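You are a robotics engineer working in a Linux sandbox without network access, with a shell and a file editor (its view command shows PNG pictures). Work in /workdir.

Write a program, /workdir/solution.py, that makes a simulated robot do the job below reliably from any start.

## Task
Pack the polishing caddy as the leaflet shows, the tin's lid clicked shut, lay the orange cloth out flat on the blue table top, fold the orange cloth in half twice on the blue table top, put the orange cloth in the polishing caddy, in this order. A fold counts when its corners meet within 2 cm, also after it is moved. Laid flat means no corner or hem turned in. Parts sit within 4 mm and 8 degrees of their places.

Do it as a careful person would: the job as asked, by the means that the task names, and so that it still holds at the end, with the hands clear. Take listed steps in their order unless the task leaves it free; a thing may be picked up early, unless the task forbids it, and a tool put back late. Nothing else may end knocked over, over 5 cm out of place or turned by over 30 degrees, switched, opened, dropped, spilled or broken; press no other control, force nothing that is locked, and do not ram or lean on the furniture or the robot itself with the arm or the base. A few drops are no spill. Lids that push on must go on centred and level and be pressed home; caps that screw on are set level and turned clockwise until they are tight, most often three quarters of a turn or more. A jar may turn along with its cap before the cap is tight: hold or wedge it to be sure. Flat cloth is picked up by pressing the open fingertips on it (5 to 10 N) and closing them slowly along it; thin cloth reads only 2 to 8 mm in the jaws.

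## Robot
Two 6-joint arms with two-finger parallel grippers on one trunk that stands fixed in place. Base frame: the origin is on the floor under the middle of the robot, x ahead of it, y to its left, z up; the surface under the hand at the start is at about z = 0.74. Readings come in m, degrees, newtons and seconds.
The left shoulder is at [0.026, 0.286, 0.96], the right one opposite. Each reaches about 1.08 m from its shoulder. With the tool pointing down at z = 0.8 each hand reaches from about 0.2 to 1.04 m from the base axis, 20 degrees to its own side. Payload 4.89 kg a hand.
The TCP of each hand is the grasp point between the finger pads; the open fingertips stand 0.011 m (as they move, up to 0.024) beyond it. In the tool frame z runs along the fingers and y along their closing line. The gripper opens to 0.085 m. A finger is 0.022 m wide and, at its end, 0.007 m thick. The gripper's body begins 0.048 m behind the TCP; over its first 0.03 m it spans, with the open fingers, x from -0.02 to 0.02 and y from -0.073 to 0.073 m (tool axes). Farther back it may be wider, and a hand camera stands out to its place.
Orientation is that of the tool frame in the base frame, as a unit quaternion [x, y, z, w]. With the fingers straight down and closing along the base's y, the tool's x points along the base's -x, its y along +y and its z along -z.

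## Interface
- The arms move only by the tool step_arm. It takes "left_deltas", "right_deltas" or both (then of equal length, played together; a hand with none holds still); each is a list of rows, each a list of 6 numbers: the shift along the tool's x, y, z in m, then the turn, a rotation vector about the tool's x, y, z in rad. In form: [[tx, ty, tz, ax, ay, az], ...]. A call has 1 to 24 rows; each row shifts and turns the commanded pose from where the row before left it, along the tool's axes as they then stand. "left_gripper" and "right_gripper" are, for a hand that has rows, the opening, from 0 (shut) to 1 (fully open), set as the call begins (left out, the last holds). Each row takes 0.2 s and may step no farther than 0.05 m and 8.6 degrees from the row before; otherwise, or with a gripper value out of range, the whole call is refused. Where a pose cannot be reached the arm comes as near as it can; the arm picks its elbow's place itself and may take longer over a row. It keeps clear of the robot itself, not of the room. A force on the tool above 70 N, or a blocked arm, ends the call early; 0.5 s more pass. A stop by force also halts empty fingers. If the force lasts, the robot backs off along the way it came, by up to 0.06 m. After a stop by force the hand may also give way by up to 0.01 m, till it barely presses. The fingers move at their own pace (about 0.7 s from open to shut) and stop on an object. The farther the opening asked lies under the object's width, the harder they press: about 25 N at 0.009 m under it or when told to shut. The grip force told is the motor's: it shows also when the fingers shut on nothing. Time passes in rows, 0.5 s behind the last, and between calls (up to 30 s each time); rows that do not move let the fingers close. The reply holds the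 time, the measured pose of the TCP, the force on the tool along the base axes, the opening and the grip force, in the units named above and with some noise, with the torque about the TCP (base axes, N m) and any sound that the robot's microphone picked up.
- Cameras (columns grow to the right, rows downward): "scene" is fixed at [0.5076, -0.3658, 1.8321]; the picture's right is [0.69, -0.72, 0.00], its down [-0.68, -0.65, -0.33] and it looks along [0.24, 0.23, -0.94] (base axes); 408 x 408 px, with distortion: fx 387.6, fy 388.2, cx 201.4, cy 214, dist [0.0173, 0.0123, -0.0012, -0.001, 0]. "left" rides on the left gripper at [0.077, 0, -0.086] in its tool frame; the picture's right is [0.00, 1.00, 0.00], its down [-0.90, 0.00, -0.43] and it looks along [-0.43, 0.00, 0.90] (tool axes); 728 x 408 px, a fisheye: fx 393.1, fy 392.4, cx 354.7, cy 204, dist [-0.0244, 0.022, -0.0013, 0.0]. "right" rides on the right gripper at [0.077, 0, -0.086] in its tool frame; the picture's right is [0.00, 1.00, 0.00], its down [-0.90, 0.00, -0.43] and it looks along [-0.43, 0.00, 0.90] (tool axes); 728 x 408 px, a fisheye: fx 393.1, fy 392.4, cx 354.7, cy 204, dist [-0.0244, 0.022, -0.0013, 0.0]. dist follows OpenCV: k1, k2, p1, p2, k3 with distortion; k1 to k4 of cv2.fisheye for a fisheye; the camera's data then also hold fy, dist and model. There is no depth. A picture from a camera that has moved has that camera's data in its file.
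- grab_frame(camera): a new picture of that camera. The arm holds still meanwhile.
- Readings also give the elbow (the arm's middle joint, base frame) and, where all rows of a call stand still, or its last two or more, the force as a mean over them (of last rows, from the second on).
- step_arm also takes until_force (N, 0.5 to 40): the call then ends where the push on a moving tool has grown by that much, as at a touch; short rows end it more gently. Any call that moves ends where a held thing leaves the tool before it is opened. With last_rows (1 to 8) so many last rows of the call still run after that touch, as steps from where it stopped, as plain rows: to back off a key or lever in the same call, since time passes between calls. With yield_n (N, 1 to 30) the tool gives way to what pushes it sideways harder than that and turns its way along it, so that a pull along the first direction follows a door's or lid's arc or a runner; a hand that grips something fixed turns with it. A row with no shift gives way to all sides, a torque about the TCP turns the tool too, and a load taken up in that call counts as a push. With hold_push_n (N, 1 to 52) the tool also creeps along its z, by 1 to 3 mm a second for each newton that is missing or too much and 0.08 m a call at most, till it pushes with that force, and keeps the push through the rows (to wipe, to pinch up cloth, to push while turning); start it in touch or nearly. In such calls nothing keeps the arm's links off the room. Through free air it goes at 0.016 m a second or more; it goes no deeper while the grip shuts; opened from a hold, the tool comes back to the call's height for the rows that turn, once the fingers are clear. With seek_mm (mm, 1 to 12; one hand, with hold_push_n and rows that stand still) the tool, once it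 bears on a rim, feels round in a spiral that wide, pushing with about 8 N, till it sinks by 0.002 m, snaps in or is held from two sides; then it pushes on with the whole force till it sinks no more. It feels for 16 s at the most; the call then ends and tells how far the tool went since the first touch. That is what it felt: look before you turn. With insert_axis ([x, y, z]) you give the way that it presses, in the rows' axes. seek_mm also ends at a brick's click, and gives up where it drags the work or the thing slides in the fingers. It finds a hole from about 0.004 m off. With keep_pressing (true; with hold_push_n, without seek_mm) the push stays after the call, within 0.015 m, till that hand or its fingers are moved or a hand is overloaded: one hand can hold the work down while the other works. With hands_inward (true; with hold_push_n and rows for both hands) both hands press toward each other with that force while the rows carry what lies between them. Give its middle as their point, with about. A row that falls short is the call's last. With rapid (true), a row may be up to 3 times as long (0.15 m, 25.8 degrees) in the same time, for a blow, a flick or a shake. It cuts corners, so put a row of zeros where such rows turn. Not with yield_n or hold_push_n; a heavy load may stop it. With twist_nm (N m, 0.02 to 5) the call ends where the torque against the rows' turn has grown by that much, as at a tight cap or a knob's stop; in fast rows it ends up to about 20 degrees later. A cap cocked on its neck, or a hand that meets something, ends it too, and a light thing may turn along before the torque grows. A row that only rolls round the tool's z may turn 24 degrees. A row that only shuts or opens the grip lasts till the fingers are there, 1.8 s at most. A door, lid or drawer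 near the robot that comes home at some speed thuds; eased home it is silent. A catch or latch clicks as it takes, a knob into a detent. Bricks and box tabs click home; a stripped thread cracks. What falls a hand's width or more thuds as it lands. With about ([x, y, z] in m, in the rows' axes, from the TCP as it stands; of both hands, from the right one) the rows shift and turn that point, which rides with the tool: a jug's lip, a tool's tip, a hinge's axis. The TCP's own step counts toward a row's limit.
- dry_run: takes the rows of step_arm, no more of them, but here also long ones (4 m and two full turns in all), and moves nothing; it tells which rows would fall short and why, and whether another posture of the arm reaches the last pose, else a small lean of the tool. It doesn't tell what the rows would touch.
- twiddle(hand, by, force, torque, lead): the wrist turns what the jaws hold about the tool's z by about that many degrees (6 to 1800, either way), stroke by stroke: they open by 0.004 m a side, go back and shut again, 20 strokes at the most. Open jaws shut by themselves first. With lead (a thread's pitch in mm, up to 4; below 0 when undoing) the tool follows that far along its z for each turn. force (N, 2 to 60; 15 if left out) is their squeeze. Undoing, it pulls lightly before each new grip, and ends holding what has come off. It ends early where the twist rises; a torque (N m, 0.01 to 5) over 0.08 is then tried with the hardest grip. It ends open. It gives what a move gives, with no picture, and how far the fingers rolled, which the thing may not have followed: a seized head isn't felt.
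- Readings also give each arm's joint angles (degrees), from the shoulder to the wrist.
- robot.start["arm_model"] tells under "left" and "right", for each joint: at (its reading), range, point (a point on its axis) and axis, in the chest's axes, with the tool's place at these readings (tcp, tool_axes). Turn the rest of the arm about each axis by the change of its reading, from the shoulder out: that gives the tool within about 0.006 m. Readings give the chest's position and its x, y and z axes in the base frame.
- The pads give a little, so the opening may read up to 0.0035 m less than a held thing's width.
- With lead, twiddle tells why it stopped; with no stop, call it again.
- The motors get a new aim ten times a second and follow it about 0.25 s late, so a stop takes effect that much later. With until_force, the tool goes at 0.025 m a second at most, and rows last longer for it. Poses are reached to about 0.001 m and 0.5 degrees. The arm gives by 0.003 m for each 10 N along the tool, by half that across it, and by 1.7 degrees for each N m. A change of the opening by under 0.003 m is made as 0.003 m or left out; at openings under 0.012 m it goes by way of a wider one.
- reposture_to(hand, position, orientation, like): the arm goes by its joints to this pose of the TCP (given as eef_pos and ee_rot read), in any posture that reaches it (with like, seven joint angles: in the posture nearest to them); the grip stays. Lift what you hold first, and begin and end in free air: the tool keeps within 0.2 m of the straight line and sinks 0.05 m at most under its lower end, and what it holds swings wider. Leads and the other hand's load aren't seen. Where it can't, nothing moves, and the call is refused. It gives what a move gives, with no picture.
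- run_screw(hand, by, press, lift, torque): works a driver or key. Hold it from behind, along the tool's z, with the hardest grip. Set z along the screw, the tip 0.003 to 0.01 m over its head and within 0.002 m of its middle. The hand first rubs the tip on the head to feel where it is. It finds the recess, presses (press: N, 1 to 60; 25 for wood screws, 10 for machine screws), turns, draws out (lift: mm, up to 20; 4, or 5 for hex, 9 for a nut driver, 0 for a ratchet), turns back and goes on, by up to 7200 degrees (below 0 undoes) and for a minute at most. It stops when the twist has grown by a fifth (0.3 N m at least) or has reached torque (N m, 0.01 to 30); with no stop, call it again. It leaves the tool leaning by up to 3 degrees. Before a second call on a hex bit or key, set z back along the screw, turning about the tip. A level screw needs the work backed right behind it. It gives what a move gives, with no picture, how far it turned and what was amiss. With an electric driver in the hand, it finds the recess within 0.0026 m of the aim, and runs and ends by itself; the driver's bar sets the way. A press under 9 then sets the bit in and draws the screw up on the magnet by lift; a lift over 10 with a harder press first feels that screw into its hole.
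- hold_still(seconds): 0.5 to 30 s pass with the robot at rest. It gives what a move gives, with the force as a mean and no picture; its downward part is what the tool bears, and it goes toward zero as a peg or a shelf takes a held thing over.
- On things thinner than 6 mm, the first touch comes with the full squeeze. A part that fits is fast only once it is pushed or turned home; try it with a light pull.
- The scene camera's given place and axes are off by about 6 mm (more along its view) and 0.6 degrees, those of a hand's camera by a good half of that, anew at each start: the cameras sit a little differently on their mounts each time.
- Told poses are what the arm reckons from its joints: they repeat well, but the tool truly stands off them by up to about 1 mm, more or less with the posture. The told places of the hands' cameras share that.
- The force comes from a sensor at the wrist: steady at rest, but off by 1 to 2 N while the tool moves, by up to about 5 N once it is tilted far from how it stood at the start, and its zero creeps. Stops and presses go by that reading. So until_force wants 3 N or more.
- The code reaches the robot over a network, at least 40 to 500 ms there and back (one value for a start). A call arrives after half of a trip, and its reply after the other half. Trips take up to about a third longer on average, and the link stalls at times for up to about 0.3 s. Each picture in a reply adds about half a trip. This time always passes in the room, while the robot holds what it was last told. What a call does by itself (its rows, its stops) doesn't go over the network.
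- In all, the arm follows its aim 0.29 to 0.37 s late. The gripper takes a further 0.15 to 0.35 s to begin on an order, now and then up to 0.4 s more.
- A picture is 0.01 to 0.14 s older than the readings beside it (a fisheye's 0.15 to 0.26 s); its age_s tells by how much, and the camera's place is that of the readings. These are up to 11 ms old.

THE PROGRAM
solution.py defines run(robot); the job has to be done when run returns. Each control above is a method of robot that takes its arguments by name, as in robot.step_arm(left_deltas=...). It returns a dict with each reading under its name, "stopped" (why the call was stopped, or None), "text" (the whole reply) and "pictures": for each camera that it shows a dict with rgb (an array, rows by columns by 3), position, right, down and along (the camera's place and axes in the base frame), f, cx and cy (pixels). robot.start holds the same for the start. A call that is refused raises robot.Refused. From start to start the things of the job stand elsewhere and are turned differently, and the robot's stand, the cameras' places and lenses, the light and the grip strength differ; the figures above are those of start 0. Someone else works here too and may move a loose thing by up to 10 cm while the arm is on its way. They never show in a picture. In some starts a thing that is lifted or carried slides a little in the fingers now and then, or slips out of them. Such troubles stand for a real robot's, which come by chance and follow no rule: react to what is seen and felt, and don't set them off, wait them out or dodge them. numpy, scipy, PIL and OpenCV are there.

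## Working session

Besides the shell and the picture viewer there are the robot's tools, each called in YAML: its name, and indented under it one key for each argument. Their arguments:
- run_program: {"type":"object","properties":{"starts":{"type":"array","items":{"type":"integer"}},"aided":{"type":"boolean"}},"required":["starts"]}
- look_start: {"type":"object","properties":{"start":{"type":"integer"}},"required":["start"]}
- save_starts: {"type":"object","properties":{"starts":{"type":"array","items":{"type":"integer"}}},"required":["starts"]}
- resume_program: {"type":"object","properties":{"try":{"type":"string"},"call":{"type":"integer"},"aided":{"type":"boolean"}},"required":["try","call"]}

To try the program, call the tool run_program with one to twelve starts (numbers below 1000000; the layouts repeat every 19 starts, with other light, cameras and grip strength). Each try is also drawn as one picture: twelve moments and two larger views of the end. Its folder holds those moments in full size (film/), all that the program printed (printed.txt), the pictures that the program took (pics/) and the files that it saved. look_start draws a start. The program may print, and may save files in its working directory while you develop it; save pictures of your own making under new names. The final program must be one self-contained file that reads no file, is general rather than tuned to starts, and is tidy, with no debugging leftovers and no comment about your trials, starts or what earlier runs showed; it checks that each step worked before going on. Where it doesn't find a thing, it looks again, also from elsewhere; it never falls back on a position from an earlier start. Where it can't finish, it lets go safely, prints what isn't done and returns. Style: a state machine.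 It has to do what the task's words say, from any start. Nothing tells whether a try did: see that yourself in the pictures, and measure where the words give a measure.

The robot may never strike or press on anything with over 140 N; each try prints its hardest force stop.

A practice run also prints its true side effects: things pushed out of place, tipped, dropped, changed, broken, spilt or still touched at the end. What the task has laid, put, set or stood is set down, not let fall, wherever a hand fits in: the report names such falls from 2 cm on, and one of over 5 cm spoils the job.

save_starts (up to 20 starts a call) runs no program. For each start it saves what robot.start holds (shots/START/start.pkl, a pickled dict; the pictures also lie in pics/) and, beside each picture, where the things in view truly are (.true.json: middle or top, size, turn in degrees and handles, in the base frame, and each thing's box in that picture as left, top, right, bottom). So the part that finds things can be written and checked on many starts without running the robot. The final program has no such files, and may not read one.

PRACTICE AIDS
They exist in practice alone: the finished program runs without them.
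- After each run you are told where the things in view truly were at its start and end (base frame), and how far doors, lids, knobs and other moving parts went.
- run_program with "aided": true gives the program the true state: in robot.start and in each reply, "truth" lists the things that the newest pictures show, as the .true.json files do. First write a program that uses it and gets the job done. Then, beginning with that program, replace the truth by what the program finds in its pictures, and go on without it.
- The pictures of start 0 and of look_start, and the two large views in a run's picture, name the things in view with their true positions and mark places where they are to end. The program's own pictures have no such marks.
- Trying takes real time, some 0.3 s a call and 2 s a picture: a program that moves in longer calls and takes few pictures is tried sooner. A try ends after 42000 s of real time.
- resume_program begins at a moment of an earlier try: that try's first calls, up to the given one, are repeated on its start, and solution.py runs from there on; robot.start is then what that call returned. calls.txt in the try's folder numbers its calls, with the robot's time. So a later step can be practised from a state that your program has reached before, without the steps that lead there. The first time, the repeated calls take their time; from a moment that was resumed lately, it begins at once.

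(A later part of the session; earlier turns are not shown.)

```bash
cd /workdir; cat dev/e21.py | head -60; ls runs/044_start187; cat runs/044_start187/log.txt | tail -60
```

```text
# ---- cloth-only experiment
V={}
def dump(J,name):
    S=J.scene
    pickle.dump(dict(edge=S.edge,caddy=S.caddy,cloth=tuple(S.cloth),leaflet=S.leaflet,cameras=J.cameras,shape=J.shape,open_corner=J.open_corner,aim=J.arms.aim,state=name,calls=J.robot.calls),open(f'state_{name}_{J.robot.calls}.pkl','wb'))
def clear(J):
    A=J.arms; T=J.robot.T; P=sorted([np.array(T[n]['centre']) for n in PARTS if n in T],key=lambda p:-p[1]); lim=0.55
    for p in P:
        if p[0]>J.scene.edge+0.46 or p[1]>lim or A.reach['left'].spare(pose_at(at(p-Y*0.05,0.88)))<0.005: continue
        a=pose_at(at(p-Y*0.05,TABLE+0.006),90,back=TIP); b=shifted(a,Y*(lim+0.02-p[1])); b[0]=min(b[0],0.85)
        A.move(*[{'left':w} for w in (shifted(a,Z*0.11),a,b,shifted(b,Z*0.11))],grip=0.018,step=0.035)
    J.scene.parts={}; J.scene.packed=list(PARTS); J.scene.place_caddy(Fit(at(J.scene.caddy,TABLE),turn(J.scene.caddy[2]),1,99))

def snap(J,tag,*cams):
    spy=J.robot; old=spy.state; spy.state=tag; J.arms.rest()
    for c in cams: spy.grab_frame(c)
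    spy.cloth('   SNAP '+tag); spy.state=old
ROLLS=dict(h12=dict(a=0.012,h=0.012,h2=0.012,d=0.016),h9=dict(a=0.012,h=0.009,h2=0.009,d=0.016),h15=dict(a=0.006,h=0.015,h2=0.011,d=0.022),
           down=dict(a=0.004,h=0.014,h2=0.007,d=0.014,press=15),press=dict(a=0.010,h=0.014,h2=0.008,d=0.0,press=20),h7=dict(a=0.010,h=0.010,h2=0.0065,d=0.02))
def roll(J,hand,corners,open_corner,floor,name):
    R=ROLLS[name]; arms=J.arms; k=int(np.argmin(norm(corners-open_corner)))
    if np.cross(corners[1]-corners[0],corners[2]-corners[1])[2]<0: corners=corners[::-1]; k=3-k
    _,e,c,g=np.roll(corners,-k,0); along=unit(flat(e-c)); inward=np.cross(Z,along); inward*=np.sign(inward@(g-c))
    yaw=wrap(heading(along)+90,180); p=c+along*R['a']+inward*0.016; log('ROLL',name,mm(c[:2]),along[:2],yaw)
    a,b=pose_at(at(p,floor+R['h']),yaw,back=TIP),pose_at(at(p+along*R['d'],floor+R['h2']),yaw,back=TIP)
    J.hop({hand:shifted(a,Z*0.03)},0.0)
    arms.go({hand:a},{hand:a},{hand:b},{hand:b},step=0.006)
    if 'press' in R: arms.stay([hand],6,hold_push_n=R['press'])
    arms.nudge([hand],Z*0.05,step=0.015)
_swing=Job.swing_packet
def swing_packet(J):
    if V['table'] and not V.get('done'):
        V['done']=1; J.robot.state='rolled'; c=J.scene.cloth.corners; roll(J,'left',c,J.open_corner,TABLE,V['table'])
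        return J.inspect_cloth(c.mean(0),0.34,90)
    return _swing(J)
def end(J):
    tip=tip_of(J.arms.aim['right']); over={"right": overlook(on_caddy(J.scene.caddy,[0,TRAY,TABLE]), 0.26, 0)}
    J.park('left'); J.hop(over); J.robot.state='end'; cloth=find_cloth([J.look('right')],J.scene.caddy); J.robot.cloth('   END')
    for n,name in enumerate(V['tray']):
        roll(J,'right',cloth.corners,tip,FLOOR,name); J.hop(over); J.robot.state=f'after{n}'; cloth=find_cloth([J.look('right')],J.scene.caddy); J.robot.cloth('   AFTER')
Job.check_all=end; Job.swing_packet=swing_packet
def play(J,state):
    for _ in range(13):
        state=getattr(J,state)()
        if state is None or state=='spread' and J.spreads: break
def run(robot):
    k=KEYS[round(float(robot.start['pictures']['scene']['position'].sum()),4)]; V.update(VARS[k]); log('VAR',V); globals().update(V.get('G',{}))
    spy=Spy(robot); J=spy.job=Job(spy); S=J.scene
    J.cameras={h:{a:np.array(b) for a,b in c.items()} for h,c in CAMS[k].items()}; S.edge=0.46; S.caddy=np.array([0.789,-0.351,21.]); S.leaflet=np.array(LEAFLET)
    C=np.array(spy.T['orange cloth']['corners']); S.cloth=Cloth(C,C,.06,True)
    clear(J); play(J,'inspect_cloth')
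calls.txt
film
film.png
log.txt
p00_inspect_cloth_l.pkl
p00_inspect_cloth_l.png
p01_spread_l.pkl
p01_spread_l.png
p02_fold_once_r.pkl
p02_fold_once_r.png
p03_fold_once_l.pkl
p03_fold_once_l.png
p04_fold_once_l.pkl
p04_fold_once_l.png
p05_pull_strip_l.pkl
p05_pull_strip_l.png
p06_fold_again_l.pkl
p06_fold_again_l.png
p07_swing_packet_l.pkl
p07_swing_packet_l.png
p08_carry_packet_l.pkl
p08_carry_packet_l.png
p09_end_r.pkl
p09_end_r.png
p10_after0_r.pkl
p10_after0_r.png
p11_after1_r.pkl
p11_after1_r.png
pics
printed.txt
solution.py
   . plan_lay -90 -58.4985 58 55 40
#111 t239.7 carry_packet 24 {} r [0.9167, -0.4223, 1.0866] F[1.7, -0.7, -0.4] w0.0048
#112 t243.8 hop 15 {'left_gripper': 1.0} l [0.789, 0.0059, 1.0559] F[0.0, 1.1, -0.8] w0.0851
#114 pic p08_carry_packet_l
   . update_caddy True [0.7889, -0.3516, 21.2689]
#115 t249.2 hop 15 {'left_gripper': 1.0} l [0.4182, 0.5793, 0.9986] F[-0.4, -0.6, -0.7] w0.0851
   caddy [0.7889, -0.3516, 21.2689] err [0.9, 0.4] 0.2689
   seen [[585, 158], [614, 305], [449, 338], [428, 183]] area 0.0262 edge 0.46 shape 2
   err [[-337.7, 473.8], [-309.2, 620.8], [-474.2, 653.8], [-495.2, 499.3]]
   CLOTH own [[920, -414, 1085], [915, -420, 1093], [920, -405, 1082], [920, -405, 1075]] open 0.09 top 1.093 gap 23
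   -> lay_packet cpu 0.1
== lay_packet  call 115
   . margin 0.0117
   . plan_lay -90 -58.2296 58 55 40
#116 t250.4 lay_packet 2 {} r [0.9351, -0.4452, 0.9964] F[1.6, -1.0, 0.4] w0.0048
  c own [[938, -437, 994], [933, -443, 1002], [939, -429, 991], [939, -429, 984]] open 0.09 top 1.002 gap 23
#118 t255.9 lay_packet 17 {} r [0.7177, -0.3466, 0.7822] F[1.3, 0.0, 0.1] w0.0048
  c own [[720, -339, 778], [712, -344, 785], [722, -334, 770], [727, -337, 766]] open 0.26 top 0.785 gap 25
#119 t257.2 unclamp 2 {'right_gripper': 0.26} r [0.726, -0.3422, 0.7893] F[0.9, -0.6, 0.0] w0.0216
  c own [[731, -339, 787], [718, -344, 789], [732, -333, 779], [734, -335, 772]] open 0.27 top 0.789 gap 25
#120 t259.0 lay_packet 5 {} r [0.6929, -0.3279, 0.8012] F[1.2, -0.5, -0.3] w0.0216
  c own [[713, -336, 750], [701, -342, 745], [714, -334, 747], [718, -334, 745]] open 0.28 top 0.768 gap 18
#121 t260.7 lay_packet 4 {} r [0.6923, -0.3286, 0.881] F[0.5, -0.5, -0.4] w0.0216
  c own [[713, -336, 750], [701, -342, 745], [714, -334, 747], [718, -334, 745]] open 0.28 top 0.768 gap 18
   caddy [0.7889, -0.3516, 21.2689] err [0.9, 0.4] 0.2689
   seen [[585, 158], [614, 305], [449, 338], [428, 183]] area 0.0262 edge 0.46 shape 2
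   err [[-115.7, 499.8], [-234.2, 587.8], [-252.2, 679.8], [-273.2, 525.3]]
   CLOTH own [[713, -336, 750], [701, -342, 745], [714, -334, 747], [718, -334, 745]] open 0.28 top 0.768 gap 18
   -> check_all cpu 0.1
#122 t261.9 hop 2 {} r [0.6922, -0.3286, 0.9308] F[1.0, -0.6, -0.6] w0.0216
  c own [[713, -336, 750], [701, -342, 745], [714, -334, 747], [718, -334, 745]] open 0.28 top 0.768 gap 18
#123 t264.7 hop 9 {'right_gripper': 1.0} r [0.7905, -0.3803, 0.9313] F[-0.3, -0.4, -0.2] w0.0848
  c own [[713, -336, 750], [701, -342, 745], [714, -334, 747], [718, -334, 745]] open 0.28 top 0.768 gap 18
#124 t265.7 hop 1 {} r [0.7904, -0.3808, 0.9155] F[0.2, -0.6, 0.0] w0.0848
  c own [[713, -336, 750], [701, -342, 745], [714, -334, 747], [718, -334, 745]] open 0.28 top 0.768 gap 18
#126 pic p09_end_r
   END own [[713, -336, 750], [701, -342, 745], [714, -334, 747], [718, -334, 745]] open 0.28 top 0.768 gap 18
ROLL h15 [913.9, -435.1] [-0.9478, -0.319] -71.3999
#127 t268.3 hop 1 {} r [0.7905, -0.3809, 0.9311] F[0.0, -0.4, -0.8] w0.0848
#128 t271.0 hop 9 {'right_gripper': 0.0} r [0.9031, -0.4176, 0.9312] F[-0.3, 0.4, 0.1] w0.0
#129 t272.9 hop 5 {} r [0.9037, -0.4164, 0.8154] F[0.2, -0.8, 0.0] w0.0
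#130 t275.9 roll 11 {} r [0.8836, -0.4236, 0.7807] F[0.5, -0.3, -0.2] w0.0
#131 t277.6 roll 4 {} r [0.8831, -0.4242, 0.8309] F[-0.3, -0.3, -0.7] w0.0
#132 t279.1 hop 3 {} r [0.8824, -0.4244, 0.9314] F[0.1, -0.1, -1.0] w0.0
#133 t281.7 hop 9 {'right_gripper': 1.0} r [0.7904, -0.3803, 0.9313] F[0.2, -0.6, -0.1] w0.0851
#134 t282.8 hop 1 {} r [0.7905, -0.3803, 0.9155] F[-0.3, -0.6, 0.1] w0.0851
#136 pic p10_after0_r
   AFTER own [[712, -336, 750], [701, -341, 745], [714, -333, 747], [717, -334, 745]] open 0.27 top 0.768 gap 17
ROLL down [912.4, -435.1] [-0.9459, -0.3246] -71.061
#137 t285.4 hop 1 {} r [0.7906, -0.3804, 0.931] F[0.2, -0.3, -0.3] w0.0851
#138 t288.1 hop 9 {'right_gripper': 0.0} r [0.9044, -0.4169, 0.9317] F[-0.4, -0.1, 0.0] w0.0
#139 t289.9 hop 5 {} r [0.9044, -0.4162, 0.8139] F[0.1, 0.1, 0.9] w0.0
#140 t292.8 roll 10 {} r [0.8913, -0.4205, 0.7774] F[0.4, -0.2, 0.7] w0.0
#141 t294.9 roll 6 {'hold_push_n': 15} r [0.8918, -0.4206, 0.7705] F[-3.1, -0.4, 14.6] w0.0
#142 t296.5 roll 4 {} r [0.8909, -0.4206, 0.8136] F[0.0, -1.0, -0.5] w0.0
#143 t297.9 hop 3 {} r [0.8902, -0.4218, 0.9272] F[0.3, -0.5, -0.7] w0.0
#144 t300.6 hop 9 {'right_gripper': 1.0} r [0.7906, -0.3803, 0.927] F[0.2, -0.2, 0.0] w0.0851
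#145 t301.7 hop 1 {} r [0.7906, -0.3803, 0.9113] F[0.6, -0.1, -0.6] w0.0851
#147 pic p11_after1_r
   AFTER own [[711, -335, 750], [700, -340, 745], [713, -332, 747], [717, -332, 745]] open 0.27 top 0.767 gap 18
```

```bash
cd /workdir; cat tmp/chk42.py; python3 tmp/chk42.py; cat tmp/chk38.py | head -30; python3 tmp/chk38.py
```

```text
import numpy as np
from itertools import combinations
D = {
324: ([0.7,-0.377],5,[[0.619,-0.281],[0.68,-0.273],[0.73,-0.269],[0.775,-0.265]],[[0.617,-0.335,0.749],[0.611,-0.341,0.749],[0.621,-0.334,0.747],[0.622,-0.334,0.745]],[0.698,-0.407]),
325: ([0.623,-0.321],49,[[0.5,-0.305],[0.536,-0.26],[0.57,-0.222],[0.6,-0.187]],[[0.543,-0.356,0.749],[0.541,-0.358,0.747],[0.541,-0.354,0.747],[0.543,-0.353,0.745]],[0.648,-0.342]),
326: ([0.593,-0.404],-18,[[0.56,-0.281],[0.616,-0.301],[0.665,-0.316],[0.707,-0.331]],[[0.533,-0.354,0.75],[0.532,-0.35,0.748],[0.53,-0.345,0.747],[0.53,-0.349,0.745]],[0.586,-0.442]),
327: ([0.63,-0.284],142,[[0.622,-0.409],[0.573,-0.373],[0.532,-0.341],[0.497,-0.314]],[[0.629,-0.155,0.749],[0.625,-0.154,0.748],[0.626,-0.151,0.746],[0.63,-0.152,0.745]],[0.658,-0.256]),
328: ([0.564,-0.451],170,[[0.614,-0.565],[0.557,-0.556],[0.505,-0.547],[0.462,-0.541]],[[0.504,-0.34,0.75],[0.5,-0.339,0.748],[0.501,-0.336,0.747],[0.504,-0.337,0.745]],[0.576,-0.415]),
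329: ([0.648,-0.296],157,[[0.675,-0.419],[0.618,-0.396],[0.571,-0.378],[0.529,-0.361]],[[0.609,-0.172,0.749],[0.608,-0.171,0.748],[0.606,-0.172,0.746],[0.612,-0.172,0.745]],[0.667,-0.262]),
330: ([0.817,-0.272],93,[[0.718,-0.348],[0.714,-0.288],[0.71,-0.237],[0.707,-0.192]],[[0.896,-0.18,0.75],[0.898,-0.177,0.748],[0.902,-0.173,0.747],[0.903,-0.177,0.745]],[0.853,-0.273]),
331: ([0.797,-0.262],1,[[0.727,-0.158],[0.785,-0.156],[0.836,-0.156],[0.881,-0.157]],[[0.718,-0.221,0.75],[0.715,-0.221,0.748],[0.713,-0.219,0.747],[0.716,-0.218,0.745]],[0.796,-0.291]),
332: ([0.601,-0.446],-173,[[0.685,-0.54],[0.625,-0.548],[0.574,-0.555],[0.528,-0.561]],[[0.504,-0.348,0.749],[0.502,-0.353,0.748],[0.508,-0.352,0.747],[0.511,-0.351,0.745]],[0.6,-0.404]),
333: ([0.772,-0.531],123,[[0.723,-0.647],[0.69,-0.598],[0.662,-0.553],[0.637,-0.516]],[[0.815,-0.404,0.75],[0.815,-0.403,0.748],[0.818,-0.399,0.747],[0.82,-0.402,0.745]],[0.804,-0.508]),
334: ([0.806,-0.267],100,[[0.716,-0.354],[0.706,-0.295],[0.698,-0.245],[0.688,-0.2]],[[0.89,-0.167,0.75],[0.891,-0.161,0.749],[0.897,-0.17,0.747],[0.898,-0.171,0.745]],[0.848,-0.262]),
335: ([0.69,-0.299],-76,[[0.777,-0.206],[0.789,-0.263],[0.802,-0.313],[0.812,-0.358]],[[0.591,-0.395,0.75],[0.596,-0.407,0.745],[0.593,-0.393,0.747],[0.596,-0.39,0.745]],[0.65,-0.307]),
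}
W = np.array([[-.07,.1055],[-.01,.1055],[.041,.1055],[.0865,.1055]])
for s,(c,yaw,parts,cor,mid) in D.items():
    a=np.radians(yaw); R=np.array([[np.cos(a),-np.sin(a)],[np.sin(a),np.cos(a)]])
    loc=(np.array(parts)-c)@R
    cor=np.array(cor)
    g={f"{i}{j}":float(round(1000*np.linalg.norm(cor[i]-cor[j]),1)) for i,j in combinations(range(4),2)}
    print(s,"wells",np.round(1000*np.linalg.norm(loc-W,axis=1),1),"max gap",max(g.values()),g,"cloth mid",np.round(1000*((np.array(mid)-c)@R-[0,-.035])),"corner",np.round(1000*((cor[:,:2].mean(0)-c)@R-[0,-.035])))
324 wells [3.6 0.9 1.8 2.1] max gap 13.6 {'01': 8.5, '02': 4.6, '03': 6.5, '12': 12.4, '13': 13.6, '23': 2.2} cloth mid [-5.  5.] corner [-78.  83.]
325 wells [2.6 1.1 1.2 0.5] max gap 5.7 {'01': 3.5, '02': 3.5, '03': 5.0, '12': 4.0, '13': 5.7, '23': 3.0} cloth mid [1. 2.] corner [-79.  74.]
326 wells [1.4 0.4 0.5 1.1] max gap 9.9 {'01': 4.6, '02': 9.9, '03': 7.7, '12': 5.5, '13': 3.7, '23': 4.5} cloth mid [ 5. -3.] corner [-76.  68.]
327 wells [2.2 0.3 1.2 0.2] max gap 6.2 {'01': 4.2, '02': 5.8, '03': 5.1, '12': 3.7, '13': 6.2, '23': 4.2} cloth mid [-5. -4.] corner [ 83. -67.]
328 wells [2.1 1.6 0.8 1.9] max gap 5.8 {'01': 4.6, '02': 5.8, '03': 5.8, '12': 3.3, '13': 5.4, '23': 3.7} cloth mid [-6. -3.] corner [ 80. -66.]
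329 wells [4.1 2.3 2.2 2.5] max gap 6.1 {'01': 1.7, '02': 4.2, '03': 5.0, '12': 3.0, '13': 5.1, '23': 6.1} cloth mid [-4. -4.] corner [ 85. -64.]
330 wells [2.8 1.9 0.7 0.9] max gap 9.7 {'01': 4.1, '02': 9.7, '03': 9.1, '12': 5.7, '13': 5.8, '23': 4.6} cloth mid [-3. -1.] corner [ 91. -53.]
331 wells [1.8 0.7 0.3 2.1] max gap 6.2 {'01': 3.6, '02': 6.2, '03': 6.2, '12': 3.0, '13': 4.4, '23': 3.7} cloth mid [-2.  6.] corner [-81.  79.]
332 wells [2.7 1.9 1.1 0.3] max gap 9.7 {'01': 5.5, '02': 6.0, '03': 8.6, '12': 6.2, '13': 9.7, '23': 3.7} cloth mid [-4. -7.] corner [ 82. -71.]
333 wells [1.4 1.5 1.3 0.6] max gap 7.3 {'01': 2.2, '02': 6.6, '03': 7.3, '12': 5.1, '13': 5.9, '23': 4.1} cloth mid [ 2. -4.] corner [ 84. -73.]
334 wells [1.8 2.2 3.  0.9] max gap 12.8 {'01': 6.2, '02': 8.2, '03': 10.2, '12': 11.0, '13': 12.8, '23': 2.4} cloth mid [-2. -7.] corner [ 83. -69.]
335 wells [1.6 1.2 0.4 1.4] max gap 17.0 {'01': 13.9, '02': 4.1, '03': 8.7, '12': 14.5, '13': 17.0, '23': 4.7} cloth mid [-2. -6.] corner [ 71. -82.]
import numpy as np
from itertools import combinations
D = {
312: ([0.796,-0.263],1,[[0.726,-0.158],[0.784,-0.157],[0.836,-0.158],[0.88,-0.157]],[[0.711,-0.231,0.75],[0.711,-0.228,0.748],[0.716,-0.22,0.747],[0.722,-0.222,0.745]],[0.78,-0.3]),
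313: ([0.6,-0.445],-173,[[0.684,-0.539],[0.625,-0.549],[0.573,-0.556],[0.529,-0.561]],[[0.514,-0.342,0.748],[0.501,-0.347,0.745],[0.519,-0.34,0.746],[0.523,-0.347,0.745]],[0.586,-0.407]),
314: ([0.773,-0.531],123,[[0.725,-0.647],[0.692,-0.598],[0.662,-0.556],[0.637,-0.517]],[[0.809,-0.41,0.749],[0.808,-0.407,0.748],[0.812,-0.411,0.746],[0.806,-0.419,0.745]],[0.801,-0.509]),
315: ([0.806,-0.267],100,[[0.716,-0.354],[0.704,-0.295],[0.696,-0.243],[0.687,-0.199]],[[0.902,-0.178,0.747],[0.898,-0.171,0.745],[0.912,-0.185,0.746],[0.903,-0.189,0.746]],[0.845,-0.254]),
316: ([0.69,-0.298],-76,[[0.776,-0.205],[0.789,-0.262],[0.802,-0.312],[0.812,-0.358]],[[0.608,-0.4,0.749],[0.607,-0.401,0.747],[0.605,-0.4,0.747],[0.607,-0.4,0.745]],[0.662,-0.309]),
317: ([0.762,-0.334],-9,[[0.71,-0.219],[0.77,-0.229],[0.818,-0.237],[0.865,-0.245]],[[0.701,-0.277,0.75],[0.702,-0.275,0.748],[0.704,-0.278,0.746],[0.706,-0.279,0.745]],[0.747,-0.368]),
318: ([0.635,-0.522],-17,[[0.598,-0.4],[0.655,-0.419],[0.705,-0.432],[0.747,-0.446]],[[0.573,-0.462,0.75],[0.568,-0.459,0.748],[0.573,-0.454,0.747],[0.565,-0.453,0.745]],[0.615,-0.552]),
319: ([0.714,-0.299],-33,[[0.714,-0.173],[0.763,-0.207],[0.805,-0.234],[0.845,-0.259]],[[0.667,-0.218,0.748],[0.67,-0.216,0.746],[0.677,-0.221,0.746],[0.683,-0.221,0.745]],[0.684,-0.318]),
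320: ([0.79,-0.352],21,[[0.688,-0.281],[0.742,-0.257],[0.791,-0.239],[0.832,-0.223]],[[0.7,-0.33,0.75],[0.694,-0.334,0.749],[0.703,-0.335,0.747],[0.704,-0.336,0.745]],[0.79,-0.39]),
321: ([0.7,-0.491],167,[[0.745,-0.608],[0.685,-0.594],[0.635,-0.582],[0.591,-0.573]],[[0.652,-0.377,0.75],[0.646,-0.378,0.747],[0.644,-0.37,0.745],[0.63,-0.386,0.745]],[0.706,-0.459]),
322: ([0.671,-0.4],-25,[[0.651,-0.274],[0.706,-0.3],[0.752,-0.321],[0.794,-0.341]],[[0.627,-0.323,0.75],[0.62,-0.319,0.749],[0.623,-0.327,0.747],[0.624,-0.327,0.745]],[0.652,-0.427]),
323: ([0.775,-0.425],73,[[0.656,-0.461],[0.671,-0.404],[0.687,-0.356],[0.7,-0.312]],[[0.897,-0.368,0.75],[0.897,-0.365,0.748],[0.899,-0.368,0.747],[0.9,-0.37,0.746]],[0.808,-0.423]),
}
W = np.array([[-.07,.1055],[-.01,.1055],[.041,.1055],[.0865,.1055]])
for s,(c,yaw,parts,cor,mid) in D.items():
    a=np.radians(yaw); R=np.array([[np.cos(a),-np.sin(a)],[np.sin(a),np.cos(a)]])
    loc=(np.array(parts)-c)@R
    cor=np.array(cor)
    g={f"{i}{j}":float(round(1000*np.linalg.norm(cor[i]-cor[j]),1)) for i,j in combinations(range(4),2)}
    print(s,"wells",np.round(1000*np.linalg.norm(loc-W,axis=1),1),"max gap",max(g.values()),g,"cloth mid",np.round(1000*((np.array(mid)-c)@R-[0,-.035])),"corner",np.round(1000*((cor[:,:2].mean(0)-c)@R-[0,-.035])))
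312 wells [2.  0.7 1.5 1.2] max gap 15.1 {'01': 3.6, '02': 12.4, '03': 15.1, '12': 9.5, '13': 12.9, '23': 6.6} cloth mid [-17.  -2.] corner [-80.  74.]
313 wells [2.7 2.3 1.5 2.1] max gap 22.0 {'01': 14.2, '02': 5.7, '03': 10.7, '12': 19.3, '13': 22.0, '23': 8.1} cloth mid [ 9. -4.] corner [ 73. -76.]
314 wells [2.4 2.3 1.9 1.2] max gap 12.5 {'01': 3.3, '02': 4.4, '03': 10.3, '12': 6.0, '13': 12.5, '23': 10.0} cloth mid [ 3. -0.] corner [ 81. -60.]
315 wells [1.8 0.2 2.2 1.1] max gap 19.8 {'01': 8.3, '02': 12.2, '03': 11.1, '12': 19.8, '13': 18.7, '23': 9.8} cloth mid [ 6. -6.] corner [ 68. -76.]
316 wells [0.7 1.2 0.4 2.1] max gap 4.1 {'01': 2.4, '02': 3.6, '03': 4.1, '12': 2.2, '13': 2.2, '23': 2.8} cloth mid [4. 5.] corner [ 79. -71.]
317 wells [0.7 1.6 1.3 2. ] max gap 7.3 {'01': 3.0, '02': 5.1, '03': 7.3, '12': 4.1, '13': 6.4, '23': 2.4} cloth mid [-9. -1.] corner [-67.  82.]
318 wells [1.1 1.5 1.1 1.6] max gap 13.0 {'01': 6.2, '02': 8.5, '03': 13.0, '12': 7.1, '13': 7.3, '23': 8.3} cloth mid [-10.   0.] corner [-81.  78.]
319 wells [1.4 1.9 1.4 1.7] max gap 16.6 {'01': 4.1, '02': 10.6, '03': 16.6, '12': 8.6, '13': 14.0, '23': 6.1} cloth mid [-15.   3.] corner [-77.  80.]
320 wells [2.7 0.9 0.6 1.1] max gap 11.0 {'01': 7.3, '02': 6.6, '03': 8.8, '12': 9.3, '13': 11.0, '23': 2.4} cloth mid [-14.  -0.] corner [-77.  84.]
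321 wells [1.6 2.3 2.9 1.7] max gap 24.3 {'01': 6.8, '02': 11.7, '03': 24.3, '12': 8.5, '13': 18.0, '23': 21.3} cloth mid [1. 2.] corner [ 81. -63.]
322 wells [1.4 0.5 1.  0.1] max gap 9.8 {'01': 8.1, '02': 6.4, '03': 7.1, '12': 8.8, '13': 9.8, '23': 2.2} cloth mid [-6.  2.] corner [-75.  84.]
323 wells [2.4 0.3 1.4 0.8] max gap 6.2 {'01': 3.6, '02': 3.6, '03': 5.4, '12': 3.7, '13': 6.2, '23': 2.4} cloth mid [12.  4.] corner [ 91. -66.]
```

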